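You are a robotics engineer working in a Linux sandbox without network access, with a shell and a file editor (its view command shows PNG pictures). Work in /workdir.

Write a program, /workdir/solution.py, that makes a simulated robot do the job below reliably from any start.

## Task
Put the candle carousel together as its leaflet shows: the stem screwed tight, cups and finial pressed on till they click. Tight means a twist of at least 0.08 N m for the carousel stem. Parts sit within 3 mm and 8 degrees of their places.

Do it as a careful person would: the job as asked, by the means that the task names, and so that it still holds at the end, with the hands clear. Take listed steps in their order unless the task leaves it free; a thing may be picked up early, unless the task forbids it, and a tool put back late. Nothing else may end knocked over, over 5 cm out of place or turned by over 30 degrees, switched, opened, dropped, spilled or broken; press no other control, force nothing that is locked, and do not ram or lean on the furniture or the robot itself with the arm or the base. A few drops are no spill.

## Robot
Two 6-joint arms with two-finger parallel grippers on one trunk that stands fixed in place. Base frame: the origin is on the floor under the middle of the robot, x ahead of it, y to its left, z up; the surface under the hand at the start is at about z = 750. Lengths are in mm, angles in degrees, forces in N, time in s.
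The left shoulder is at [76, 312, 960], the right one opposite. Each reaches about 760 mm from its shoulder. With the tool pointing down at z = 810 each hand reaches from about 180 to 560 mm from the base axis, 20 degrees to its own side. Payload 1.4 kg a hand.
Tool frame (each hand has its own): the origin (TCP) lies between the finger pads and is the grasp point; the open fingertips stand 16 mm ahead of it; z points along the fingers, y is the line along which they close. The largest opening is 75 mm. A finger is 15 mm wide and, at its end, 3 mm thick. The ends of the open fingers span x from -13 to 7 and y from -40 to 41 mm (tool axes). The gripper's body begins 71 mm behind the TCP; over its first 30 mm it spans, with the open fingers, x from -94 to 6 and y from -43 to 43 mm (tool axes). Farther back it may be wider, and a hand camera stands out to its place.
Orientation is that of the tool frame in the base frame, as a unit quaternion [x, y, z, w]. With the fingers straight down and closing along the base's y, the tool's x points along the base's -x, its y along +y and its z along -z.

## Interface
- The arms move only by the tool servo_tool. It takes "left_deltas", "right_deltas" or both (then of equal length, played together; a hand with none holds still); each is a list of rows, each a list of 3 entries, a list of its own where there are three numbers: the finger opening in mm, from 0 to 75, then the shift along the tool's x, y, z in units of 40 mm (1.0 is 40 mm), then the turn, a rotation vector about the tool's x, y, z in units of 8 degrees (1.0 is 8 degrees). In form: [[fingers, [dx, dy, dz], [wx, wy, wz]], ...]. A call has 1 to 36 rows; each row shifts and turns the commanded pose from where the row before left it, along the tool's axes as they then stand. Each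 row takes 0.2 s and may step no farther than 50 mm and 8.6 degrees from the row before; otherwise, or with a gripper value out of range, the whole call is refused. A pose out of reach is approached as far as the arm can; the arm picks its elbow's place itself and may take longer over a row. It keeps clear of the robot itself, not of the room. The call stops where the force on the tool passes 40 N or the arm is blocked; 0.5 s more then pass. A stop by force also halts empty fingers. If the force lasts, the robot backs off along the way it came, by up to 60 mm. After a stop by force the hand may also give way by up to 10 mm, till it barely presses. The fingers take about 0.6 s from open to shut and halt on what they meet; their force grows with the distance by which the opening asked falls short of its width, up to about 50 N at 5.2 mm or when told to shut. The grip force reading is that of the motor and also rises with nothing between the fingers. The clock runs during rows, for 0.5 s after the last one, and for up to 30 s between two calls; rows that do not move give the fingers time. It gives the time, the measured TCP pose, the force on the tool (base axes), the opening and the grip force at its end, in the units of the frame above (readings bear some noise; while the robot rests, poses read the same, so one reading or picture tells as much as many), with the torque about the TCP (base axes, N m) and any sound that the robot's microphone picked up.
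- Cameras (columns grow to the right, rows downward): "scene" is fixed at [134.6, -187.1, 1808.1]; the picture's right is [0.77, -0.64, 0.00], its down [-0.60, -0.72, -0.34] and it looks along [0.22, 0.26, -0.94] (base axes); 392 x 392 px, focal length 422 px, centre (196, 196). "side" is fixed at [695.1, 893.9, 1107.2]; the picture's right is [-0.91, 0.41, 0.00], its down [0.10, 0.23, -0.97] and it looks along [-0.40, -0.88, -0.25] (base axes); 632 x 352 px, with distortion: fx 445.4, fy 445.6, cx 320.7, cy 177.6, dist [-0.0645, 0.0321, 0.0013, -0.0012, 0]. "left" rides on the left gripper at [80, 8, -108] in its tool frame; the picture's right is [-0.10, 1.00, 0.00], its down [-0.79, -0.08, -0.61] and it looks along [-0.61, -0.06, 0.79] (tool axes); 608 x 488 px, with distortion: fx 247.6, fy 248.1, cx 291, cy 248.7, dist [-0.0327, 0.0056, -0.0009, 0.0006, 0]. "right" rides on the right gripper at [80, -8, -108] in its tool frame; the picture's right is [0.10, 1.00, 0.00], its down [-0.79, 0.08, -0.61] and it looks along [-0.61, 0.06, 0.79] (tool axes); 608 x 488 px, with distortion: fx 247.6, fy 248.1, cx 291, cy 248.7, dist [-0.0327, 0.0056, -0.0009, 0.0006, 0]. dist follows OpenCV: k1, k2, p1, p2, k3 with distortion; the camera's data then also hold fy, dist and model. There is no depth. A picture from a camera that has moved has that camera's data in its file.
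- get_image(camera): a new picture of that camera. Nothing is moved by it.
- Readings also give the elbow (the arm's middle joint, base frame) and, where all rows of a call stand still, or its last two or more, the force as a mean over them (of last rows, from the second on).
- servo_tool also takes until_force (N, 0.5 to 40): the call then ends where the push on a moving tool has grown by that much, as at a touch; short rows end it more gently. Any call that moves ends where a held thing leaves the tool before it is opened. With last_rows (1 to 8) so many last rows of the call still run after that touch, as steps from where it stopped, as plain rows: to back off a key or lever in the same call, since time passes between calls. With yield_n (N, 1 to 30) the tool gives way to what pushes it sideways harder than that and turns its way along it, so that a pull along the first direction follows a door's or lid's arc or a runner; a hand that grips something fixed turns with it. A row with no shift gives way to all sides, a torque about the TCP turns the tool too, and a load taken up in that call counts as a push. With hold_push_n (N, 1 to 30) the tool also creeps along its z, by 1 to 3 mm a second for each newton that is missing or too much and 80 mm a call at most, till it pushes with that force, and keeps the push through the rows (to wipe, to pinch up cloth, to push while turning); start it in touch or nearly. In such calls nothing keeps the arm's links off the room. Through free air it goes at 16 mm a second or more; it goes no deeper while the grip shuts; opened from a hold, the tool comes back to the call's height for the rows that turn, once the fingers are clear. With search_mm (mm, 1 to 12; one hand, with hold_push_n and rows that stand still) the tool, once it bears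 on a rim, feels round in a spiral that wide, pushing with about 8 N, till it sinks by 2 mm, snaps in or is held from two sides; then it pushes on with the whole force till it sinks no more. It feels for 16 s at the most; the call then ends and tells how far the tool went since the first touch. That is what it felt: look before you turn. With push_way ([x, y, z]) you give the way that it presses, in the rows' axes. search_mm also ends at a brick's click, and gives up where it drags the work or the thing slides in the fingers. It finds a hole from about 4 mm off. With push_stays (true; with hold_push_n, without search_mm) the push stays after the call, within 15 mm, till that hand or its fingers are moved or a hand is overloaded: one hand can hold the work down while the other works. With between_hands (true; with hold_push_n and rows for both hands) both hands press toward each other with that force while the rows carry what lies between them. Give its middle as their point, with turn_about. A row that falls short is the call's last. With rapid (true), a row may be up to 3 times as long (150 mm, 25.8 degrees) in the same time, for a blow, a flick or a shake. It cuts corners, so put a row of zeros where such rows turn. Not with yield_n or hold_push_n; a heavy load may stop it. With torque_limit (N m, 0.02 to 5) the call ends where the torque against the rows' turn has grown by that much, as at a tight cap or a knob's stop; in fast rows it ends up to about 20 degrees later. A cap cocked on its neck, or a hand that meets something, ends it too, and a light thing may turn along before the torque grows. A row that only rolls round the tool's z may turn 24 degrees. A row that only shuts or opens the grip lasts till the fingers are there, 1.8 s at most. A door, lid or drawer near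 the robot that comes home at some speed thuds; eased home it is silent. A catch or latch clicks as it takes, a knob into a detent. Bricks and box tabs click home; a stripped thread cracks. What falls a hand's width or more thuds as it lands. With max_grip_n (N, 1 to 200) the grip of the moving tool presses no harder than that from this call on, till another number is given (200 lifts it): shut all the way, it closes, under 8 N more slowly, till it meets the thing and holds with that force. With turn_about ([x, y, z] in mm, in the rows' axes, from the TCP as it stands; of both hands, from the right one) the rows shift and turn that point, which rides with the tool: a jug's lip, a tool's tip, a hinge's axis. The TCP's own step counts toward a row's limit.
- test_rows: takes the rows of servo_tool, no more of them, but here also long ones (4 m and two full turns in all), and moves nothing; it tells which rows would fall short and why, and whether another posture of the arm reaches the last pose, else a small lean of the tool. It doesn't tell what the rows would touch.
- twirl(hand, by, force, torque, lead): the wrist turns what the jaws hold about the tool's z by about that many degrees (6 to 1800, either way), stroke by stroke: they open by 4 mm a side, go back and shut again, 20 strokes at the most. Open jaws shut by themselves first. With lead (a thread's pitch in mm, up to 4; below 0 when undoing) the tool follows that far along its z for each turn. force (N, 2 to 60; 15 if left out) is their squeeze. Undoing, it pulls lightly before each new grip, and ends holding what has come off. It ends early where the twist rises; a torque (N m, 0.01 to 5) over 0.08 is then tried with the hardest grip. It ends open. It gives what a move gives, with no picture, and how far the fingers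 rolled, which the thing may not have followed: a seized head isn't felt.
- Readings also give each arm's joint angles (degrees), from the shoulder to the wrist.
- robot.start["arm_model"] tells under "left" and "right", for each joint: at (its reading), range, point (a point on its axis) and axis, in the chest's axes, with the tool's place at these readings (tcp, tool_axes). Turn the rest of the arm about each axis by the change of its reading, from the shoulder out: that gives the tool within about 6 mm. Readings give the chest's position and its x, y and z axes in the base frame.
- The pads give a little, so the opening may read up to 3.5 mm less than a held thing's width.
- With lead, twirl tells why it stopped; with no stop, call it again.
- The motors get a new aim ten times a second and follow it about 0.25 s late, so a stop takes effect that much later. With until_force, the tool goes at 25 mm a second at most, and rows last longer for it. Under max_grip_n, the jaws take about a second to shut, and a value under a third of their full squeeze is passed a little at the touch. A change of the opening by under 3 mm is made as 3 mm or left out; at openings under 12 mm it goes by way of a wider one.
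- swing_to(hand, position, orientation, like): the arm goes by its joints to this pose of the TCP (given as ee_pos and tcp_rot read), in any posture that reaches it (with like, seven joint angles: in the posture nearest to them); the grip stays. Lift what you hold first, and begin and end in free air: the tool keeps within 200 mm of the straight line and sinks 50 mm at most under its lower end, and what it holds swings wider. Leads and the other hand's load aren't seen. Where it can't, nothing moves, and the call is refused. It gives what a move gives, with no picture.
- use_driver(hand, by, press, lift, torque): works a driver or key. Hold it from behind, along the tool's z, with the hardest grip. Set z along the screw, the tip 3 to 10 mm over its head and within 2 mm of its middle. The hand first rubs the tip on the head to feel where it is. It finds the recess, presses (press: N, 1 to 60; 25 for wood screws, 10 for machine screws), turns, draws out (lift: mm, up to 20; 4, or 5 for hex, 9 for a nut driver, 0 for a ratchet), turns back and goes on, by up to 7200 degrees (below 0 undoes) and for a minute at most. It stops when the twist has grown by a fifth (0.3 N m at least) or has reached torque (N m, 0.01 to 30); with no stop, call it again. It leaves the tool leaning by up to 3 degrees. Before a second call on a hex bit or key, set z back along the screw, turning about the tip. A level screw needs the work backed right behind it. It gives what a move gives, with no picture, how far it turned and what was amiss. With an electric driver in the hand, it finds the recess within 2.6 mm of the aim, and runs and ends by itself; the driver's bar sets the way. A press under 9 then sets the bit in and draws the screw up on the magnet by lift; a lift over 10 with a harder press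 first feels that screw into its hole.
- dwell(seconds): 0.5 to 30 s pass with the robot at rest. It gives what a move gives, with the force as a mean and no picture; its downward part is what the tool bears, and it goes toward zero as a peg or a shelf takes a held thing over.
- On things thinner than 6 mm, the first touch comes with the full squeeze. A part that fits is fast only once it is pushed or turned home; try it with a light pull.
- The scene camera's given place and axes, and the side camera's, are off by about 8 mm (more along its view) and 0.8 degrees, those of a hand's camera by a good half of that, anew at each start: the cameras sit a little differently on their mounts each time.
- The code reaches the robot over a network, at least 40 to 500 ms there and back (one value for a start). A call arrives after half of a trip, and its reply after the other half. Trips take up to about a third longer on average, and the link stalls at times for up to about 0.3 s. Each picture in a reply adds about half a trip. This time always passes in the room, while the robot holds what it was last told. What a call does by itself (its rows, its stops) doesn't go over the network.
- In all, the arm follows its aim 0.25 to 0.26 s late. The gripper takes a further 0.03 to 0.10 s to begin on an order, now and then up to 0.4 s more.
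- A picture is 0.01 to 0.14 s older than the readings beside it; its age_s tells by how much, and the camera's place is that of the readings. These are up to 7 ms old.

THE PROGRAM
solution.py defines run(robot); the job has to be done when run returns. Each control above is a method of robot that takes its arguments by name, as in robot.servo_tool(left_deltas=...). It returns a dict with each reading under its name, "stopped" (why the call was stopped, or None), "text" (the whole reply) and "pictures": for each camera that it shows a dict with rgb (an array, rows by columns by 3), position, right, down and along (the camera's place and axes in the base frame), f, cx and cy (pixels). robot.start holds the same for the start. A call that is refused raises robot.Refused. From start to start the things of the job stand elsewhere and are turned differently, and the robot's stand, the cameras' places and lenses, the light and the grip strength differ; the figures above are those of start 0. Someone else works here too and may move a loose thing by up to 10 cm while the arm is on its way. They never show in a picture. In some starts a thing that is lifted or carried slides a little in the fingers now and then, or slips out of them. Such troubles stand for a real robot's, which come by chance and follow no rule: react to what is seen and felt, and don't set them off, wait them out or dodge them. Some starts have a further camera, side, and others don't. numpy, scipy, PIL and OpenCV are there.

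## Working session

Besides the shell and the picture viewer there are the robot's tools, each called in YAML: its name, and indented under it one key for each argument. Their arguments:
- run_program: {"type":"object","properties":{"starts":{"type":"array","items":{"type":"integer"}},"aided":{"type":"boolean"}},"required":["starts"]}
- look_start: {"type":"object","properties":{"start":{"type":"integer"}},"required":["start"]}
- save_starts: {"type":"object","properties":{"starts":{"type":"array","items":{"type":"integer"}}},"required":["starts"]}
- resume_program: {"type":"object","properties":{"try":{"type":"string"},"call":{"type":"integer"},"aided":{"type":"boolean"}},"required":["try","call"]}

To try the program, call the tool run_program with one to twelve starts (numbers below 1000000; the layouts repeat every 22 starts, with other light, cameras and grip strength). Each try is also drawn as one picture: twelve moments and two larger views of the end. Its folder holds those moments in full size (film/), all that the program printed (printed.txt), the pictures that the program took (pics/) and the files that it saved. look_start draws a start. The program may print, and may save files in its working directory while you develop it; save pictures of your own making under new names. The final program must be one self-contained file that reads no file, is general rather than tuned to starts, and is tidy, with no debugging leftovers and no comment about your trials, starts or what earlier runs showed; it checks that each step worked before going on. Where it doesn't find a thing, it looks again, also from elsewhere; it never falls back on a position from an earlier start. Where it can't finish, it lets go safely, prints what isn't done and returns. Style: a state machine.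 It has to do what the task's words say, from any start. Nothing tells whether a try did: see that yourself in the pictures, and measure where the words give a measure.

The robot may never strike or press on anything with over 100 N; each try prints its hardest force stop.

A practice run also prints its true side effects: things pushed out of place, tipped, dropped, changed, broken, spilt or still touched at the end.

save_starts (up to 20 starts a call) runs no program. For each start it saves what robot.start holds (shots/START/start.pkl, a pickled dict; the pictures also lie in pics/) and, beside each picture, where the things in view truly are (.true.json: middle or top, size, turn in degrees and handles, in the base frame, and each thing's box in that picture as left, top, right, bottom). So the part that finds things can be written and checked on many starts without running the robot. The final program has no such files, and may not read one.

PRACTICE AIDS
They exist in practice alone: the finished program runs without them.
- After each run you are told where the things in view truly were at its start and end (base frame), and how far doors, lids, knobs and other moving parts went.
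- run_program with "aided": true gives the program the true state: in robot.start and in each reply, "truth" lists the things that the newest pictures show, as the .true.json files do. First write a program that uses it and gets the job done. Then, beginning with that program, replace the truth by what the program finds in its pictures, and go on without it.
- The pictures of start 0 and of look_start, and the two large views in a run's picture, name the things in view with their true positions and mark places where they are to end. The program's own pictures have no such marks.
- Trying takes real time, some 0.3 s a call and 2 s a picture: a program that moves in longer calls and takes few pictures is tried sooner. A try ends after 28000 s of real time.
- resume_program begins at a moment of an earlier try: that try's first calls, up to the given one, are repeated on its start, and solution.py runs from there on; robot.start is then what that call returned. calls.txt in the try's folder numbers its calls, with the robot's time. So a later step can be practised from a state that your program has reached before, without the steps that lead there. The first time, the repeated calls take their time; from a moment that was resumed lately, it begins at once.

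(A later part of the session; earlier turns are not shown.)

```bash
cd /workdir; head -c 29000 src/h_job.py
```

```text
# ---------------------------------------------------------------- the job

class Step:
    """One part to fit: its seat on the plinth, the height over it where it enters, and how it goes home."""

    def __init__(self, kind, seat, entry, finish):
        self.kind, self.seat, self.entry, self.finish = kind, seat, entry, finish


LEAFLET = ([Step(STEMS, ORIGIN, 8.0, 'turn')]
           + [Step(CUPS, place, 5.3, 'press') for place in STUD_PLACES]
           + [Step(TREES, place, 11.5, 'sink') for place in DOWEL_PLACES]
           + [Step(CANDLES, place + 12.5 * Z, 14.5, 'sink') for place in STUD_PLACES]
           + [Step(WHEELS, 110.5 * Z, 29.0, 'sink'), Step(FINIALS, 132 * Z, 7.5, 'press')])
STROKE, THREAD = 60, 1440


def along(azimuth, dip):
    """Rates lines of sight by how near they run to one direction."""
    way = heading(azimuth) * np.cos(np.radians(dip)) - Z * np.sin(np.radians(dip))
    return lambda sights: 25 * (1 - sights @ way)


def steep(sights):
    return 8 * (1 + sights[:, 2])


class Skills:
    """What the job knows, and the ways to move and to look that its states share."""

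    def __init__(self, robot):
        self.robot, self.arms = robot, [Arm(robot, 'left'), Arm(robot, 'right')]
        self.arms[0].partner, self.arms[1].partner = self.arms[::-1]
        self.calibration = Calibration(self.arms)
        self.scene = Scene(self.calibration)
        self.planner = Planner(self.scene)
        self.step = self.thing = self.move = self.site = self.held = self.target = self.turned = None
        self.arm, self.hint, self.views, self.watched = self.arms[0], np.array([500.0, 0, BOARD_Z]), [], False
        self.tries = collections.Counter()

    @property
    def todo(self):
        done = [thing.step for thing in self.scene.fitted]
        return [step for step in LEAFLET if step not in done]

    @property
    def missing(self):
        """How many parts of each kind are needed and not known."""
        needed = collections.Counter(step.kind for step in self.todo)
        return needed - collections.Counter(thing.kind for thing in self.scene.loose)

    @property
    def holding(self):
        return self.arm.laden is not None and -5 < self.arm.width - self.thing.kind.width < 3

    @property
    def seat(self):
        """Where the present step's part belongs."""
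        finish = self.step.finish
        return Site(self.scene.plinth @ pose(self.step.seat), self.step.entry + 16, STROKE * (finish == 'turn'),
                    30 * (finish == 'press'), True)

    def travel(self, arm, goal):
        way = self.planner.way(arm, goal)
        if way is None:
            raise Trouble('no free way for the ' + arm.side + ' arm')
        arm.steer(way)

    def park(self, arm):
        goal = pose([300, arm.sign * 400, 990], tool_axes(0, 10))
        if length(arm.tool[:3, 3] - goal[:3, 3]) > 40:
            self.travel(arm, goal)

    def lift(self, by):
        self.arm.slide(shifted(self.arm.tool, by * Z), step=8)

    def peer(self, arm, points, taste, **options):
        """Takes the arm to where it sees the points well, if there is such a place."""
        way = self.planner.vantage(arm, points, taste, **options)
        if way is not None:
            arm.opening = 75.0
            arm.steer(way)
        return way is not None

    def scan(self, arm, spot, radius, lines):
        """Views of a patch of the table along lines of sight: (turn from the arm's own direction, dip)."""
        ahead = bearing(spot - arm.chain.origins[0])
        return [arm.look() for azimuth, dip in lines if self.peer(arm, ring(spot, radius), along(ahead + azimuth, dip))]

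    def anchor(self, view, marks=BOARDS + ('plinth',)):
        """Learns where the view was taken from, by the landmarks that it shows well."""
        view.camera = view.arm.errors.camera(view.links)
        for mark in marks:
            at, members = self.calibration.marks[mark], self.scene.assembly if mark == 'plinth' else [(BOARD, pose())]
            if length(at[:3, 3] - view.camera[:3, 3]) < 450 and view.shows(ring(at[:3, 3], 70)).mean() > 0.7:
                others = [(shape, self.scene.plinth @ local) for shape, local in self.scene.assembly]
                others = self.scene.fixtures[2:3] + [placed for thing in self.scene.loose for placed in thing.shapes] + others * (mark != 'plinth')
                fit = Fit([view], members, at, [5, 5, 4, 0.8, 0.8, 1.5], others=others)
                note(self, 'anchor', mark, round(fit.match, 2), twist_between(at, fit.pose).round(1))
                if fit.match > 0.55:
                    self.calibration.loosen(mark, 0.5, 0.3)
                    self.calibration.see(view, mark, fit)

    def gather(self, views, places):
        """Looks in some views for the parts that are missing."""
        for kind, count in sorted(self.missing.items(), key=lambda item: -item[0].shape.height - 3 * item[0].reach):
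            for thing in Finder(self.scene, views, places).find(kind, count):
                note(self, 'found', kind.name, round(thing.merit, 2), thing.middle.round(), round(thing.tilt))
                self.credit(thing)

    def credit(self, thing):
        """Counts a loose part as fitted if it sits on a seat where it needs no more than that."""
        at = inverse(self.scene.plinth) @ thing.pose
        for step in self.todo:
            if step.kind is thing.kind and step.finish == 'sink' and length(at[:3, 3] - step.seat) < 4 and thing.tilt < 7:
                self.scene.loose.remove(thing)
                return self.scene.fitted.append(Thing(step.kind, shifted(at, step.seat - at[:3, 3]), step))

    def register(self, arm, others=(), yaws=(0,)):
        """A new view and the pose of the plinth as its camera sees it; None for the pose if it isn't there."""
        view, fit = arm.look(), None
        for yaw in yaws:
            start = self.scene.plinth @ pose(axes=turn(Z * yaw))
            trial = Fit([view], self.scene.assembly, start, [4, 4, 4, 0.7, 0.7, 2], others=others)
            fit = trial if fit is None or trial.match > fit.match else fit
            if fit.match > 0.65:
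                break
        view.match, view.moved = fit.match, twist_between(self.scene.plinth, fit.pose)
        if fit.match < 0.35:
            return view, None
        seen = inverse(view.camera) @ fit.pose
        self.calibration.see(view, 'plinth', fit)
        return view, seen

    def registered(self, others=()):
        """New views of the working hand and of the watching one, their cameras placed by the plinth."""
        pairs = [self.register(arm, others) for arm in [self.arm.partner] * self.watched + [self.arm]][::-1]
        if all(seen is None for _, seen in pairs):
            raise Astray('the plinth is not where it was')
        for view, seen in pairs:
            view.camera = view.arm.errors.camera(view.links) if seen is None else self.scene.plinth @ inverse(seen)
        return [view for view, seen in pairs if seen is not None or view.arm is self.arm]

    def see_held(self, views):
        """Sees how the part now sits in the fingers, where it may have slid, and returns its pose."""
        kind, tool, point, others = self.thing.kind, views[0].tool, self.move.hold.point, self.scene.shapes()
        spin = 2 if kind is WHEELS else 0.01
        start = tool @ self.held
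        fit = Fit(views, kind.members, start, [2.5, 2.5, 2.5, 2, 2, spin], start[:3, :3], others)
        if fit.merit < 0.5:
            starts = [tool @ pose(point, turn(Y * angle)) @ pose(-point) @ self.held for angle in range(-48, 49, 12)]
            slid = max((Fit(views, kind.members, at, [4, 4, 5, 5, 5, 4 * spin], at[:3, :3], others) for at in starts),
                       key=lambda each: each.merit)
            fit = slid if slid.merit > fit.merit + 0.08 else fit
        self.merit = fit.merit
        if fit.merit < 0.22 or not self.holding:
            raise Trouble('the ' + kind.name + ' is not seen in the fingers')
        self.held = inverse(tool) @ fit.pose
        self.arm.laden = Hand(self.arm.side, self.arm.width, apply(self.held, kind.points))
        return fit.pose

    def gauge(self, tag=''):
        """Sees how far the held part's foot is from its seat."""
        views = self.registered(Thing(self.thing.kind, self.arm.tool @ self.held).shapes)
        at = self.see_held(views)
        miss = at[:3, 3] - self.seat.pose[:3, 3]
        self.target = apply(self.arm.tool, self.held[:3, 3]) - miss
        note(self, tag, 'm', np.array([v.match for v in views] + [self.merit]), 'miss', miss, 'lean', at[:2, 2] * 57, 'own', views[0].moved[:3].round(1), views=views, part=at)
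        return miss

    def aligned(self, tool, foot, axis=Z):
        """The pose of the tool nearest to this one that has the held part's foot there and its axis that way."""
        axes = swing(tool[:3, :3] @ self.held[:3, 2], axis) @ tool[:3, :3]
        return pose(foot - axes @ self.held[:3, 3], axes)

    def slid(self):
        """Whether the part sits so differently in the fingers that the move has to be planned anew."""
        planned = self.move.hold.held
        return angle_between(planned[:3, 2], self.held[:3, 2]) > 8 or length(planned[:3, 3] - self.held[:3, 3]) > 6

    def close(self, at):
        """Grips the part, which was seen at a pose."""
        arm, kind, point = self.arm, self.thing.kind, self.move.hold.point
        arm.grip(0, max_grip_n=kind.squeeze)
        self.held = inverse(arm.tool) @ at
        self.held[1, 3] -= apply(self.held, apply(inverse(self.held), point) * Z)[1]
        arm.laden, arm.clicked = Hand(arm.side, arm.width, apply(self.held, kind.points)), False
        if not self.holding:
            arm.laden = None
            raise Trouble('the fingers have missed the ' + kind.name)

    def let_go(self, opening):
        self.arm.weight = 0
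        self.arm.relax()
        self.arm.laden = None
        self.arm.grip(opening)


class Job(Skills):
    """The state machine: each state is a method that returns the name of the next one."""

    def run(self):
        state = 'survey'
        while state:
            try:
                if state != 'give_up' and self.exhausted(state):
                    state = 'give_up'
                mark(self, state)
                state = getattr(self, state)()
            except (Trouble, self.robot.Refused) as trouble:
                print(state + ':', trouble)
                state = None if state == 'give_up' else 'relocate' if isinstance(trouble, Astray) and state != 'relocate' else 'recover'
        if self.todo:
            print('Not done:', ', '.join(step.kind.name for step in self.todo))

    def exhausted(self, state):
        """Counts the visits to a state, and tells whether they are too many."""
        limits = {'survey': 3, 'recover': 45, 'choose': 90, 'carry': 90, 'search': 30, 'relocate': 8, 'review': 4}
        self.tries[state] += 1
        return self.tries[state] > limits.get(state, 150)

    # ---- finding the parts

    def survey(self):
        """Looks over the table from above, and finds the plinth, the boards, the leaflet and the parts."""
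        scene, calibration, views = self.scene, self.calibration, []
        for arm in self.arms:
            self.park(arm)
        scene.floor, scene.loose, located = BOARD_Z + 149, [], False
        for arm in self.arms:
            own, fits = [], 0
            for line in ((0, 70), (-40, 50), (45, 50), (0, 55), (25, 65), (-25, 65), (0, 85)):
                if fits < 3:
                    own += self.scan(arm, scene.plinth[:3, 3] if located else np.array([500.0, 30, PLINTH_Z]), 70, [line])
                    fit = own and find_carousel(own[-1], scene)
                    note(self, 'survey', arm.side, fit and round(fit.match, 2))
                    if fit:
                        if not located:
                            calibration.place('plinth', fit.pose, PLINTH_Z)
                        calibration.see(own[-1], 'plinth', fit)
                        fits, located = fits + 1, True
            if fits:
                calibration.see_fingers(arm, own[:3])
                side = (scene.plinth[1, 3] + arm.sign * 270) * Y + BOARD_Z * Z
                own += self.scan(arm, side + 470 * X, 130, ((-45, 55), (0, 80), (45, 55)))
                own += self.scan(arm, side + 610 * X, 90, ((0, 90),))
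            self.park(arm)
            if not fits:
                raise Trouble('the ' + arm.side + ' hand does not see the plinth')
            views += own
        for view in views:
            view.camera = view.arm.errors.camera(view.links)
        boards = find_boards(views)
        if boards is None:
            raise Trouble('the boards are not seen')
        for name, at in zip(BOARDS, boards):
            calibration.place(name, at, BOARD_Z)
        scene.sheet = find_sheet(views)
        for view in views:
            self.anchor(view, BOARDS)
        for view in views:
            view.camera = view.arm.errors.camera(view.links)
        self.gather(views, TABLE)
        note(self, 'surveyed', survey=views)
        return 'search'

    def search(self):
        """Looks from one place after another, the likeliest first, till no part is missing."""
        spots = sorted(box((330, 470, 610), range(-360, 361, 180), [BOARD_Z]), key=lambda spot: length(spot - self.hint))
        for spot in [self.hint] + spots:
            if not self.missing:
                break
            arm = self.arms[int(spot[1] < self.scene.plinth[1, 3])]
            self.park(arm.partner)
            self.scene.floor = BOARD_Z + max(kind.shape.height for kind in self.missing) + 30 * (STEMS in self.missing)
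            views = self.scan(arm, spot, 100, ((-30, 70), (30, 70)))
            for view in views:
                self.anchor(view)
            if views:
                self.gather(views, grid(spot[:2], (200, 200)))
        self.scene.floor = TABLE_Z
        return 'survey' if self.missing else 'choose'

    def relocate(self):
        """Finds the plinth again with the free hand."""
        arm = self.arm.partner
        if not self.holding:
            self.park(self.arm)
        for line in ((0, 55), (-35, 45), (35, 45)):
            for view in self.scan(arm, self.scene.plinth[:3, 3] + 50 * Z, 130, [line]):
                fit = find_carousel(view, self.scene)
                if fit:
                    self.calibration.place('plinth', fit.pose, PLINTH_Z)
                    self.calibration.see(view, 'plinth', fit)
                    return 'recover'
        raise Trouble('the plinth is not seen')

    # ---- fetching a part

    def choose(self):
        """Takes the leaflet's next kind of part, its farthest free seat, and the part that is easiest to bring."""
        if not self.todo:
            return 'review'
        kind, bound = self.todo[0].kind, 300
        self.step = max((step for step in self.todo if step.kind is kind), key=lambda step: self.scene.plinth[0, :3] @ step.seat)
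        for thing in sorted((thing for thing in self.scene.loose if thing.kind is kind), key=lambda thing: thing.tilt):
            route = Router(self.scene, self.arms, thing).route(self.seat, bound)
            if route:
                self.thing, (self.move, self.site, bound) = thing, route
        if bound == 300:
            raise Trouble('no way to bring a ' + kind.name)
        self.arm, self.turned, self.tries['entry'] = self.move.arm, None, 0
        note(self, 'choose', kind.name, self.thing.middle.round(), round(self.thing.tilt), desc(self.move), 'seat' if self.site.aimed else self.site.pose[:3, 3].round(), round(bound))
        return 'sight'

    def sight(self):
        """Looks closely at the part and its neighbours, which may have been moved, and plans the grasp by that."""
        arm, scene, middle = self.arm, self.scene, self.thing.middle
        self.park(arm.partner)
        if not self.peer(arm, apply(self.thing.pose, self.thing.kind.points[::12]), steep, without=self.thing):
            raise Trouble('no place to look from')
        view, self.hint = arm.look(), middle
        self.anchor(view)
        for thing in sorted(scene.loose, key=lambda thing: length(thing.middle - middle)):
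            others, points = scene.screens(thing), apply(thing.pose, thing.kind.points[::8])
            if thing is self.thing or length(thing.middle - middle) < 130 and (view.shows(points) & view.reaches(points, others)).mean() > 0.7:
                fit = thing.kind.fit([view], thing.pose, others, 4, True)
                note(self, ' sight', thing.kind.name, round(fit.merit, 2), twist_between(thing.pose, fit.pose).round(1), views=[view] if thing is self.thing else None, part=fit.pose)
                if fit.merit > 0.5:
                    thing.pose = fit.pose
                elif fit.merit < 0.3 or thing is self.thing:
                    scene.loose.remove(thing)
        if self.missing:
            return 'search'
        move, self.views = self.planner.move(self.thing, Site(self.thing.pose), self.site, [arm]), [view]
        self.move = move or self.move
        return 'grasp' if move else 'choose'

    def grasp(self):
        """Comes over the part, sees it once more, goes down, grips it and lifts it."""
        arm, thing, kind, point = self.arm, self.thing, self.thing.kind, self.move.hold.point
        arm.opening = kind.opening
        self.travel(arm, shifted(self.move.pick, 30 * Z))
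        view = arm.look()
        fit = kind.fit([view], thing.pose, self.scene.screens(thing), 2.5, True)
        note(self, ' above', round(fit.merit, 2), twist_between(thing.pose, fit.pose).round(1), views=[view], part=fit.pose)
        if fit.merit < 0.35:
            self.scene.loose.remove(thing)
            self.lift(30)
            return 'search'
        fit = kind.fit(self.views + [view], fit.pose, self.scene.screens(thing))
        tools = self.move.hold.tools(fit.pose, np.arange(0, 360, 1))
        pick, thing.pose = tools[np.argmax((tools[:, :3, :3] * self.move.pick[:3, :3]).sum(axis=(1, 2)))], fit.pose
        arm.slide(arm.over(pick, 8), step=8)
        miss = arm.settle(point, apply(pick, point), 1.4)
        self.close(thing.pose)
        note(self, 'grip', round(miss, 1), arm.width, arm.reply[arm.side + '_gripper_force'])
        self.scene.loose.remove(thing)
        arm.weight = kind.weight
        self.lift(32)
        return 'carry'

    def carry(self):
        """Brings the held part over its site; if that cannot be done, over a free place on the table."""
        arm, thing, planner = self.arm, self.thing, self.planner
        hold, obstacles = Hold(self.held, self.move.hold.point), self.scene.obstacles()
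        sites = [self.seat if self.site.aimed else self.site] * (self.tries['entry'] < 8)
        sites += [site._replace(pose=shifted(site.pose, rise * Z))
                  for rise in (0, 10, 25) for tilt in thing.kind.rests for site in planner.stages(thing, tilt)]
        for site in sites:
            place = planner.stance(arm, thing.kind, planner.stances(arm, hold, site), site, obstacles)[1]
            if place is not None:
                break
        else:
            raise Trouble('no place to put the ' + thing.kind.name)
        self.site, self.move = site, self.move._replace(hold=hold, place=place)
        entry = self.step.entry * site.aimed
        self.park(arm.partner)
        self.travel(arm, arm.over(shifted(place, entry * Z), 16))
        return 'watch' if site.aimed else 'lay'

    def lay(self):
        """Puts the part down on the table, to take it again in a better way."""
        arm, thing, at = self.arm, self.thing, self.site.pose
        self.see_held([arm.look()])
        if self.slid():
            return 'carry'
        point, place = self.move.hold.point, self.aligned(self.move.place, at[:3, 3], at[:3, 2])
        arm.slide(arm.over(place, 8), step=8)
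        for _ in range(12):
            before = arm.tool[2, 3]
            arm.lower(point, 4, free=False)
            if before - arm.tool[2, 3] < 1.2 and arm.tool[2, 3] < place[2, 3] + 4:
                break
        note(self, 'laid', round(self.merit, 2), twist_between(at, arm.tool @ self.held).round(1))
        self.let_go(thing.kind.opening)
        tilt = min(thing.kind.rests, key=lambda rest: abs(rest - angle_between(at[:3, 2], Z)))
        thing.pose = thing.kind.resting(apply(arm.tool @ self.held, thing.kind.middle), TABLE_Z, tilt, bearing(at[:3, 2]))
        self.scene.loose.append(thing)
        self.lift(40)
        return 'choose'

    # ---- fitting it

    def watch(self):
        """Has the other hand look at the seat from across the working hand's line of sight."""
        arm, step, site = self.arm, self.step, self.site
        seat = site.pose[:3, 3]
        postures = [arm.errors.joints(spun(self.move.place, seat, -angle, rise))
                    for angle, rise in ((0, step.entry + 6), (0, 0), (site.sweep / 2, 0), (site.sweep, 0))]
        own = unit(seat + step.entry * Z - arm.errors.camera(postures[0])[:3, 3])
        across = lambda sights: 10 * (sights @ own) ** 2 + 10 * (sights[:, 2] + 0.45) ** 2
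        points = ring(seat, step.kind.width / 2 + 3, (step.entry - 3, step.entry + 15))
        self.watched = self.peer(arm.partner, points, across, partner_postures=postures + [arm.links])
        self.calibration.loosen('plinth', 1, 0.7)
        return 'aim'

    def aim(self):
        """Brings the part upright and right over its seat."""
        arm, entry = self.arm, self.step.entry
        for _ in range(5):
            miss = self.gauge('hover')
            if self.slid() or self.tries['entry'] >= 8:
                return 'carry'
            goal = self.aligned(self.move.place, self.target + entry * Z)
            off = twist_between(arm.tool @ self.held, arm.over(goal, np.clip(miss[2] - entry, 6, 16)) @ self.held)
            if length(off[:3]) < 8 and length(off[3:5]) < 2.5 and miss[2] > entry + 2.5:
                break
            arm.slide(arm.over(goal, 11), step=5)
        return 'enter'

    def enter(self):
        """Lowers the part onto its pin or into its socket, and rubs it in."""
        arm, step, point = self.arm, self.step, self.held[:3, 3]
        goal, self.tries['entry'] = self.target + step.entry * Z, self.tries['entry'] + 1
        above = lambda: apply(arm.tool, point)[2] - goal[2]
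        error = arm.trim(point, goal, 0.4)
        if above() > 9:
            arm.lower(point, above() - 6)
            error = arm.trim(point, goal, 0.4)
        note(self, 'trim', round(error, 2), apply(arm.tool, point) - self.target)
        for _ in range(4):
            if above() > 1.8:
                arm.lower(point, above() + 3, free=False)
        miss = ORIGIN
        for down, rub in ((4, 1.5), (6, 3)):
            arm.push(self.held[:3, 3], down, rub * (0.5 if step.kind is STEMS else 1), -rub / 2 * unit(miss * [1, 1, 0]))
            miss = self.gauge('landed')
            if arm.clicked or miss[2] < step.entry - 1 and length(miss[:2]) < 2.5:
                return step.finish
            if length(miss[:2]) > 1.8:
                break
        arm.relax()
        self.lift(step.entry - miss[2] + 11)
        return 'aim'

    def sink(self):
        """Lowers a part that fits loosely all the way."""
        arm = self.arm
        for rub in (0, 1, 2):
            arm.slide(self.aligned(arm.tool, self.target - 3 * Z), step=3, free=False)
            arm.push(self.held[:3, 3], 3, rub)
            if self.gauge('sunk')[2] < 2:
                break
        return 'release'

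    def press(self):
        """Presses harder and harder till the part clicks."""
        arm, point, force = self.arm, self.held[:3, 3], 6
        while not arm.clicked and force < 32:
            force += 4
            reply = arm.push(point, force, 1.5 * (force > 20))
            note(self, 'press', force, apply(arm.tool, point) - self.target, reply[arm.side + '_wrist_force'], reply.get('heard'))
            if apply(arm.tool, point)[2] < self.target[2] - 0.4 * force - 3:
                break
        for eased in (force / 2, 2):
            arm.push(point, eased)
        if not arm.clicked:
            raise Trouble('the ' + self.step.kind.name + ' does not click')
        return 'release'

    def turn(self):
        """One stroke of the screwing. The stem is tight once it takes the plinth along."""
        arm, self.turned = self.arm, self.turned or 0
        arm.weight, part = -4, STROKE if self.turned < THREAD - 2 * STROKE else STROKE // 3
        for _ in range(STROKE // part):
            start, foot, before = arm.tool, apply(arm.tool, self.held[:3, 3]), self.scene.plinth
            reply = arm.steer([arm.errors.joints(spun(start, foot, -angle)) for angle in range(4, part + 1, 4)], stride=12, free=False)
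            self.turned += part
            self.calibration.loosen('plinth', 3, 8)
            view, _ = self.register(arm.partner if self.watched else arm, Thing(STEMS, arm.tool @ self.held).shapes, range(0, -part - 1, -5))
            followed = -twist_between(before, self.scene.plinth)[5]
            note(self, 'turned', self.turned, round(view.match, 2), view.moved.round(1), reply[arm.side + '_ft_torque'][2], views=[view], part=arm.tool @ self.held)
            if (followed > 6 or self.turned > 1.5 * THREAD) and self.gauge('tight')[2] < 1.5:
                return 'release'
        self.let_go(STEMS.opening + 6)
        begin = self.begin()
        arm.steer([arm.errors.joints(spun(begin, self.scene.plinth[:3, 3], -angle, 1)) for angle in range(STROKE - 6, -1, -6)], stride=20)
        return 'regrip'

    def begin(self):
        """The tool's pose at the beginning of a stroke."""
        foot = self.scene.plinth[:3, 3] + 4 * max(1 - self.turned / THREAD, 0) * Z
        return shifted(self.move.place, foot - self.site.pose[:3, 3])

    def regrip(self):
        """Takes hold of the stem again for the next stroke."""
        arm, hold = self.arm, self.move.hold
        stem = Thing(STEMS, pose(4 * max(1 - self.turned / THREAD, 0) * Z))
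        self.scene.fitted.append(stem)
        try:
            if length(self.begin()[:3, 3] - arm.tool[:3, 3]) > 12:
                arm.opening = STEMS.opening + 6
                self.travel(arm, arm.over(self.begin(), 6))
            self.calibration.loosen('plinth', 0.7, 0.5)
            view, seen = self.register(arm)
        finally:
            self.scene.fitted.remove(stem)
        if seen is None:
            self.turned = None
            raise Trouble('the stem is not on the plinth')
        at = view.camera @ seen @ stem.pose
        arm.settle(hold.point, apply(at, apply(inverse(hold.held), hold.point) * Z), 1.3)
        self.close(at)
        return 'turn'

    def release(self):
        """Lets go of the fitted part and draws the hand away."""
        arm, kind = self.arm, self.step.kind
        at = inverse(self.scene.plinth) @ arm.tool @ self.held
        self.scene.fitted.append(Thing(kind, pose(self.step.seat, swing(at[:3, 2], Z) @ at[:3, :3]), self.step))
        self.turned = None
        self.let_go(kind.opening)
        self.lift(35)
        return 'inspect' if self.step.finish == 'sink' else 'choose'

    def check(self, thing, views):
        """Whether a fitted part sits in its place, as far as the views can tell."""
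        at, kind = self.scene.plinth @ thing.pose, thing.kind
        others = [(shape, self.scene.plinth @ local) for shape, local in self.scene.assembly if local is not thing.pose]
        fit = Fit(views, kind.members, at, [1.5, 1.5, 3, 3, 3, 8 if kind is WHEELS else 0.01], others=others)
        off = twist_between(at, fit.pose)
        note(self, 'check', kind.name, round(fit.merit, 2), len(fit.hits), off.round(1), views=views, part=fit.pose)
        if len(fit.hits) > 20 and (fit.merit < 0.3 or length(off[:3]) > 4 or length(off[3:5]) > 8):
            self.scene.fitted.remove(thing)
            self.hint = at[:3, 3] * [1, 1, 0] + PLINTH_Z * Z
        elif kind is WHEELS:
            thing.pose = thing.pose @ pose(axes=turn(Z * off[5]))

    def inspect(self):
        """Sees whether the part has stayed on its seat."""
        self.check(self.scene.fitted[-1], self.registered())
        return 'search'

    # ---- ending

    def review(self):
        """Looks the finished carousel over from both sides, and takes the hands away."""
        views = []
        for arm in self.arms:
            self.park(arm.partner)
            if self.peer(arm, ring(self.scene.plinth[:3, 3], 75, (20, 140)), along(-arm.sign * 45, 35)):
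                view, seen = self.register(arm)
                views += [view] * (seen is not None)
        for thing in [thing for thing in self.scene.fitted if views and thing.step.finish == 'sink']:
            self.check(thing, views)
        for arm in self.arms:
            self.park(arm)
        return 'search' if self.todo else None

    def recover(self):
        """Takes the strain off the arms
```

```bash
cd /workdir; tail -c +28950 src/h_job.py; cat src/d_arm.py
```

```text
ver(self):
        """Takes the strain off the arms, and goes on by what the hand now has."""
        arm, self.scene.floor = self.arm, TABLE_Z
        arm.weight = 0
        for each in self.arms:
            each.relax()
        if self.scene.sheet is None:
            return 'survey'
        if self.holding and arm.clicked:
            return 'release'
        if self.move:
            self.move.hold.cost += 4
        if self.holding and self.turned is None:
            self.tries['entry'] += 2
            arm.weight = self.thing.kind.weight
            self.lift(25)
            return 'carry'
        if arm.laden is not None:
            self.hint = arm.tool[:3, 3] * [1, 1, 0] + BOARD_Z * Z
        arm.laden = None
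        arm.grip(max(arm.width, self.thing.kind.opening if self.thing else 0))
        self.lift(40 if arm.tool[2, 3] < 960 else 0)
        return 'search' if self.turned is None else 'regrip'

    def give_up(self):
        """Puts down what the hand has, and takes the hands away."""
        if self.holding and self.turned is None:
            self.tries['entry'] = 8
            self.carry()
            self.lay()
        if self.arm.laden is not None:
            self.let_go(self.thing.kind.opening)
            self.lift(40)
        for arm in self.arms:
            self.park(arm)


# ---------------------------------------------------------------- the arms

class Trouble(Exception):
    """A step did not go as planned."""


class Astray(Trouble):
    """The plinth is not where it was."""


class Chain:
    """The six joints of an arm: a turret, three pitch joints, a wrist yaw and a roll."""

    def __init__(self, model, chest):
        real = [i for i, axis in enumerate(model['axis']) if length(axis) > 0.5]
        self.real = real
        self.rest, self.range = np.array(model['at'])[real], np.array(model['range'])[real]
        self.origins, self.axes = np.array(model['point'])[real] + chest, unit(np.array(model['axis'])[real])
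        self.tool = pose(np.array(model['tcp']) + chest, turn(rotvec(np.array(model['tool_axes']).T)))
        square = self.rest + np.array([0, 0, 0, 0, 90 - self.rest[4], 0])
        self.tool, self.origins, self.axes = self.links(square)
        self.rest = square
        self.plane = np.c_[unit(np.cross(self.axes[1], Z)), Z]
        wrist = self.origins[5] + self.axes[5] * ((self.origins[4] - self.origins[5]) @ self.axes[5])
        self.wrist = apply(inverse(self.tool), wrist)
        self.wrist_axes = np.c_[self.axes[1], self.axes[4], np.cross(self.axes[1], self.axes[4])]
        self.bones = np.diff(np.vstack([self.origins[:4], wrist]), axis=0) @ self.plane @ [1, 1j]

    def links(self, joints):
        """The tool's pose, and a point and the direction of each joint's axis."""
        moved, origins, axes = np.eye(4), [], []
        for origin, axis, angle in zip(self.origins, self.axes, joints - self.rest):
            origins.append(apply(moved, origin))
            axes.append(moved[:3, :3] @ axis)
            about = turn(axis * angle)
            moved = moved @ pose(origin - about @ origin, about)
        return moved @ self.tool, np.array(origins), np.array(axes)

    def forward(self, joints):
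        return self.links(joints)[0]

    def refine(self, joints, tool):
        """The joint angles that agree best with rounded readings of both the joints and the tool."""
        at, origins, axes = self.links(joints)
        rates = np.c_[np.radians(np.cross(axes, at[:3, 3] - origins)), axes]
        return joints + np.linalg.solve(rates @ rates.T + np.eye(6), rates @ twist_between(at, tool))

    def load(self, joints):
        """The lever of the hand's weight about each joint, in units of 100 mm."""
        tool, origins, axes = self.links(joints)
        return (np.cross(apply(tool, [-40, 0, -120]) - origins, -Z) * axes).sum(axis=1) / 100

    def solve(self, goals):
        """The joint angles for poses of the tool, elbow up; nan where one is too far."""
        axes = goals[..., :3, :3]
        wrist = axes @ self.wrist + goals[..., :3, 3] - self.origins[0]
        turret = np.arctan2(wrist[..., 1], wrist[..., 0]) - np.radians(bearing(self.plane[:, 0]))
        back = Rotation.from_rotvec(-turret[..., None] * Z).as_matrix()
        m = self.wrist_axes.T @ back @ axes @ self.tool[:3, :3].T @ self.wrist_axes
        pitch, yaw = np.arctan2(-m[..., 1, 2], m[..., 2, 2]), np.arcsin(np.clip(m[..., 0, 2], -1, 1))
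        roll = np.arctan2(-m[..., 0, 1], m[..., 0, 0]) * np.sign(self.wrist_axes[:, 2] @ self.axes[5])
        shoulder, upper, fore, cuff = self.bones
        span = (back @ wrist[..., None])[..., 0] @ self.plane @ [1, 1j] - shoulder - cuff * np.exp(-1j * pitch)
        cosine = (abs(span) ** 2 + abs(upper) ** 2 - abs(fore) ** 2) / (2 * abs(span) * abs(upper))
        raised = span / abs(span) * abs(upper) * np.exp(1j * np.arccos(np.clip(cosine, -1, 1)))
        lift, bend = np.angle(upper / raised), np.angle(fore / (span - raised))
        turns = np.stack([turret * self.axes[0, 2], lift, bend - lift, pitch - bend, yaw, roll], axis=-1)
        middle = self.range.mean(axis=1)
        joints = (self.rest + np.degrees(turns) - middle + 180) % 360 - 180 + middle
        return np.where(np.abs(cosine)[..., None] < 1, joints, np.nan)

    def margin(self, joints):
        """Degrees left before the nearest joint limit or the stretched elbow."""
        elbow = joints[..., 2] - self.rest[2] + np.degrees(np.angle(self.bones[1] / self.bones[2]))
        limits = np.minimum(joints - self.range[:, 0], self.range[:, 1] - joints).min(axis=-1)
        return np.nan_to_num(np.minimum(limits, (elbow - 14) / 2), nan=-99)

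    def limb(self, joints):
        """Points along the middle of the arm, from the wrist to the shoulder."""
        origins = self.links(joints)[1]
        return np.vstack([np.linspace(origins[4], origins[3], 3), np.linspace(origins[3], origins[2], 8)[1:],
                          np.linspace(origins[2], origins[1], 6)[1:-1]])


class Errors:
    """How an arm's readings differ from the truth: joint offsets, sag and the camera's mount."""

    MEAN = np.r_[np.zeros(6), 0, 0.12, 0, 0.3, 0.1, 0, np.zeros(6)]
    SPREAD = np.r_[1.0, 1.2, 1.2, 1.6, 1.6, 1.6, 0.01, 0.12, 0.15, 0.3, 0.2, 0.01, 4, 3, 4, 0.35, 0.35, 0.35]
    PLAY = np.array([0.19, 0, 0, 0, 0.09, 0.09])

    def __init__(self, chain, mount):
        self.chain, self.mount, self.values = chain, mount, self.MEAN.copy()

    def bend(self, joints, values):
        return values[:6] + values[6:12] * self.chain.load(joints)

    def tool(self, joints, values=None):
        return self.chain.forward(joints + self.bend(joints, self.values if values is None else values))

    def camera(self, joints, values=None):
        return self.tool(joints, values) @ nudged(self.mount, (self.values if values is None else values)[12:])

    def joints(self, tool):
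        true = self.chain.solve(tool)
        return true if np.isnan(true).any() else true - self.bend(true - self.values[:6], self.values)


class Drag:
    """Learns how far each joint's command has to lead it, against friction and against weight."""

    MEAN = np.array([[0.4, 0, 0], [1.2, 0, -0.05], [1.1, 0, -0.1], [0.95, 0, -1.2], [0.75, 0, -0.8], [0.75, 0, 0]])
    SPREAD = np.array([[0.1, 0.05, 0], [0.3, 0.3, 0.1], [0.3, 0.3, 0.1], [0.25, 0.2, 0.6], [0.2, 0.1, 0.6], [0.2, 0.1, 0]])

    def __init__(self, chain):
        self.chain, self.values = chain, self.MEAN.copy()
        self.covers = [np.diag(spread ** 2) for spread in self.SPREAD]

    def terms(self, joints, way):
        return np.c_[way * np.ones(6), np.ones(6), self.chain.load(joints)]

    def lead(self, joints, way):
        return (self.terms(joints, way) * self.values).sum(axis=1)

    def learn(self, joints, way, misses):
        misses, terms = np.clip(misses, -0.6, 0.6), self.terms(joints, way)
        for j in np.flatnonzero(np.abs(way) > 0.99):
            cover = self.covers[j] + np.diag((self.MEAN[j, 0] * np.array([0.04, 0.06, 0])) ** 2)
            gain = cover @ terms[j] / (terms[j] @ cover @ terms[j] + (0.2 * self.MEAN[j, 0]) ** 2)
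            self.values[j] += gain * misses[j]
            self.covers[j] = cover - np.outer(gain, terms[j] @ cover)


def pose_of_camera(picture):
    axes = np.array([picture['right'], picture['down'], picture['along']]).T
    return pose(picture['position'], turn(rotvec(axes)))


class Arm:
    """Moves one hand in true coordinates, and makes up for the friction and give of its joints."""

    STIFFNESS = np.array([1.4, 1.4, 1.4, 0.175, 0.175, 0.175])

    def __init__(self, robot, side):
        self.robot, self.side, self.partner = robot, side, None
        self.opening, self.weight, self.moves, self.clicked = 75.0, 0.0, 0, False
        self.chain = Chain(robot.start['arm_model'][side], np.array(robot.start['chest position']))
        self.sign = np.sign(self.chain.origins[0, 1])
        self.links = np.array(robot.start[side + '_joint angles'])[self.chain.real]
        self.read(robot.start)
        self.command, self.aimed, self.drag = self.measured, self.joints, Drag(self.chain)
        self.kick, self.lens, self.laden = np.full((6, 2), 1.5), robot.start['pictures'][side], None
        self.errors = Errors(self.chain, inverse(self.measured) @ pose_of_camera(robot.start['pictures'][side]))

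    def read(self, reply, own=True):
        self.reply, self.width = reply, reply[self.side + '_width']
        measured = pose(reply[self.side + '_ee_pos'], Rotation.from_quat(reply[self.side + '_tcp_rot']).as_matrix())
        self.joints = self.chain.refine(np.array(reply[self.side + '_joint angles'])[self.chain.real], measured)
        self.measured = self.chain.forward(self.joints)
        self.links = np.clip(self.links, self.joints - Errors.PLAY, self.joints + Errors.PLAY)
        self.clicked |= own and any(sound in str(reply.get('heard')) for sound in ('snap', 'click'))
        if own and 'commanded pose is now the measured' in reply['text']:
            self.command, self.aimed = self.measured, self.joints
        return reply

    @property
    def tool(self):
        return self.errors.tool(self.links)

    @property
    def camera(self):
        return self.errors.camera(self.links)

    @property
    def hand(self):
        return hand_at(self.side, round(self.width))

    @property
    def body(self):
        """The hand, with the part that it carries."""
        return self.laden or self.hand

    def raised(self, joints, height, folded=0):
        """The posture drawn in toward the shoulder by a share, then lifted by it to a height."""
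        joints = joints + folded * np.r_[0, np.array([0, 100, 50]) - joints[1:4], 0, 0]
        while self.chain.forward(joints)[2, 3] < height and joints[1] > -60:
            joints = joints - np.eye(6)[1]
        return joints

    def over(self, tool, height):
        """The pose from which the shoulder alone lowers the tool by a height to the given one."""
        joints = self.errors.joints(tool)
        return self.errors.tool(joints + np.eye(6)[1] * height / self.rates(ORIGIN, joints)[1, 2])

    def look(self):
        picture = self.robot.get_image(camera=self.side)['pictures'][self.side]
        view = View(picture, self.camera, [(arm.hand, arm.tool) for arm in (self, self.partner)])
        view.arm, view.links = self, self.links
        return view

    def regain(self):
        """Makes the present pose the commanded one: rows are relative, and their small errors add up."""
        here, joints, self.moves = self.measured, self.joints, 0
        try:
            self.read(self.robot.swing_to(hand=self.side, position=list(here[:3, 3]),
                                          orientation=list(Rotation.from_matrix(here[:3, :3]).as_quat())))
        except self.robot.Refused:
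            return
        self.command, self.aimed = here, joints

    def aim(self, aims, pause=1, **options):
        """Leads the command through these joint angles, in rows that are short enough."""
        path = [self.aimed]
        for goal in np.clip(aims, self.chain.range[:, 0] + 0.7, self.chain.range[:, 1] - 0.7):
            start = path[-1]
            change = twist_between(self.chain.forward(start), self.chain.forward(goal))
            count = int(max(length(change[:3]) / 44, length(change[3:]) / 7.8) + 1)
            path += [start + (goal - start) * (i + 1) / count for i in range(count)]
        path = path[1:] + path[-1:] * pause
        for first in range(0, len(path), 36):
            rows = []
            for joints in path[first:first + 36]:
                goal = self.chain.forward(joints)
                step = inverse(self.command) @ goal
                rows.append([self.opening, list(step[:3, 3] / 40), list(rotvec(step[:3, :3]) / 8)])
                self.command, self.aimed = goal, joints
            reply = self.read(self.robot.servo_tool(**{self.side + '_deltas': rows}, **options))
            self.partner.read(reply, own=False)
            self.moves += 1
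            if 'out of reach' in reply['text']:
                self.regain()
                raise Trouble('the ' + self.side + ' arm fell short')
            if reply['stopped']:
                raise Trouble(reply['stopped'])
        return self.reply

    def steer(self, waypoints, stride=30, free=True, **options):
        """Leads the joints through waypoints against their friction, and lets them rest at the end."""
        if np.isnan(waypoints).any():
            raise Trouble('out of reach')
        if free and self.moves > 20 and np.abs(waypoints[-1] - self.links).max() > 10:
            self.regain()
        path, last = [], self.links
        for joints in waypoints:
            shift = length(self.chain.forward(joints)[:3, 3] - self.chain.forward(last)[:3, 3])
            count = int(max(shift / stride, np.abs(joints - last).max() / 5) + 1)
            path += [last + (joints - last) * (i + 1) / count for i in range(count)]
            last = joints
        aims, last, slack, way = [], self.links, self.joints - self.links, np.zeros(6)
        for joints in path:
            share = np.clip((joints - last) / 0.03, -1, 1)
            way, slack = way * (1 - np.abs(share)) + share, slack * (1 - np.abs(share)) + share * Errors.PLAY
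            aims.append(joints + slack + self.lead(joints, way))
            last = joints
        reply = self.aim(aims + aims[-1:] * 3 + [last + slack + self.lead(last, 0)], **options)
        if free:
            self.drag.learn(self.joints, way, aims[-1] - self.joints - self.lead(self.joints, way))
        return reply

    def line(self, start, goal, step=20):
        """Joint angles along the straight way between two true poses."""
        change = twist_between(start, goal)
        count = int(max(length(change[:3]) / step, length(change[3:]) / 5) + 1)
        return [self.errors.joints(nudged(start, change * (i + 1) / count)) for i in range(count)]

    def slide(self, goal, step=20, **options):
        return self.steer(self.line(self.tool, goal, step), **options)

    def rates(self, point, joints=None):
        """How far a point of the tool frame moves for one degree of each joint."""
        tool, origins, axes = self.chain.links(self.links if joints is None else joints)
        return np.radians(np.cross(axes, apply(tool, point) - origins))

    def strain(self, point, force, joints=None):
        """How far each joint's command has to lead for a point of the tool frame to exert force."""
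        return np.degrees(self.rates(point, joints)) @ force / 1000 / self.STIFFNESS

    def lead(self, joints, way):
        return self.drag.lead(joints, way) + self.strain(np.zeros(3), Z * self.weight, joints)

    def relax(self):
        """Lets each joint's command rest where the joint stands."""
        return self.aim([self.joints + self.lead(self.joints, 0)], pause=2)

    def step(self, changes, **options):
        """Turns some joints by small angles, {joint: degrees}, and leaves the others as they are."""
        return self.steer([self.links + [changes.get(j, 0) for j in range(6)]], stride=4, **options)

    def tap(self, changes):
        """Like step, but by a short pulse, which moves a sticking joint in finer steps."""
        before, rest = self.links, self.joints + self.lead(self.joints, 0)
        angles = np.array([changes.get(j, 0) for j in range(6)])
        way, sides = np.sign(angles), (np.arange(6), (angles > 0).astype(int))
        slack = np.abs(self.links + way * Errors.PLAY - self.joints)
        pulse = self.drag.values[:, 0] * self.kick[sides] + 2.5 * (np.abs(angles) + slack)
        pulse = np.minimum(pulse, 38 / np.maximum(np.linalg.norm(self.rates(ORIGIN), axis=1), 1))
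        self.aim([rest + way * pulse, rest], pause=0)
        gain = np.abs(way) * np.clip(1.5 * way * (angles - self.links + before), -0.4, 0.25)
        self.kick[sides] = np.clip(self.kick[sides] + gain, 0.8, [2.4, 2.4, 2.4, 3.5, 3.5, 3.5])

    def trim(self, point, goal, tolerance=0.5, tries=14):
        """Turns the wrist till the shoulder alone would lower a point of the tool frame onto goal."""
        for left in range(tries, -1, -1):
            rates, miss = self.rates(point), goal - apply(self.tool, point)
            level = lambda v: (v - rates[1] * v[2] / rates[1, 2])[:2]
            wrist = np.array([level(rates[3]), level(rates[4])])
            if length(level(miss)) < tolerance or not left:
                return length(level(miss))
            need = np.linalg.solve(wrist @ wrist.T + 0.1 * np.eye(2), wrist @ level(miss))
            changes = {joint: angle for joint, angle, rate in zip((3, 4), need, wrist)
                       if abs(angle) * length(rate) > 0.6 * tolerance}
            (self.step if np.abs(need).max() > 0.7 else self.tap)(changes)

    def lower(self, point, by, **options):
        """Lowers a point of the tool frame by the shoulder alone."""
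        return self.step({1: -by / self.rates(point)[1, 2]}, **options)

    def settle(self, point, goal, tolerance=1.0):
        """Brings a point of the tool frame down onto goal from a little above it."""
        self.trim(point, goal, tolerance)
        for _ in range(8):
            above = apply(self.tool, point)[2] - goal[2]
            if above > 9:
                self.lower(point, above - 4)
            elif abs(above) > tolerance:
                self.tap({1: -np.clip(above, -3, 3) / self.rates(point)[1, 2]})
            elif self.trim(point, goal, tolerance, 0) > tolerance:
                self.trim(point, goal, tolerance, 4)
            else:
                break
        return length(apply(self.tool, point) - goal)

    def push(self, point, down, rub=0.0, aside=ORIGIN):
        """Presses down with a point of the tool frame, while a sideways force of `rub` circles twice."""
        lead = self.strain(point, aside - down * Z)
        lead += self.joints + self.lead(self.joints, np.clip(lead / self.drag.values[:, 0], -1, 1) * np.eye(6)[1])
        circles = [lead + self.strain(point, rub * min(angle / 480, 1) * heading(angle))
                   for angle in range(120, 840, 60) if rub]
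        return self.aim([*np.linspace(self.aimed, lead, 3)[1:], *circles, lead], pause=2)

    def grip(self, opening, **options):
        self.opening = float(opening)
        return self.aim([self.aimed], pause=2, **options)
```

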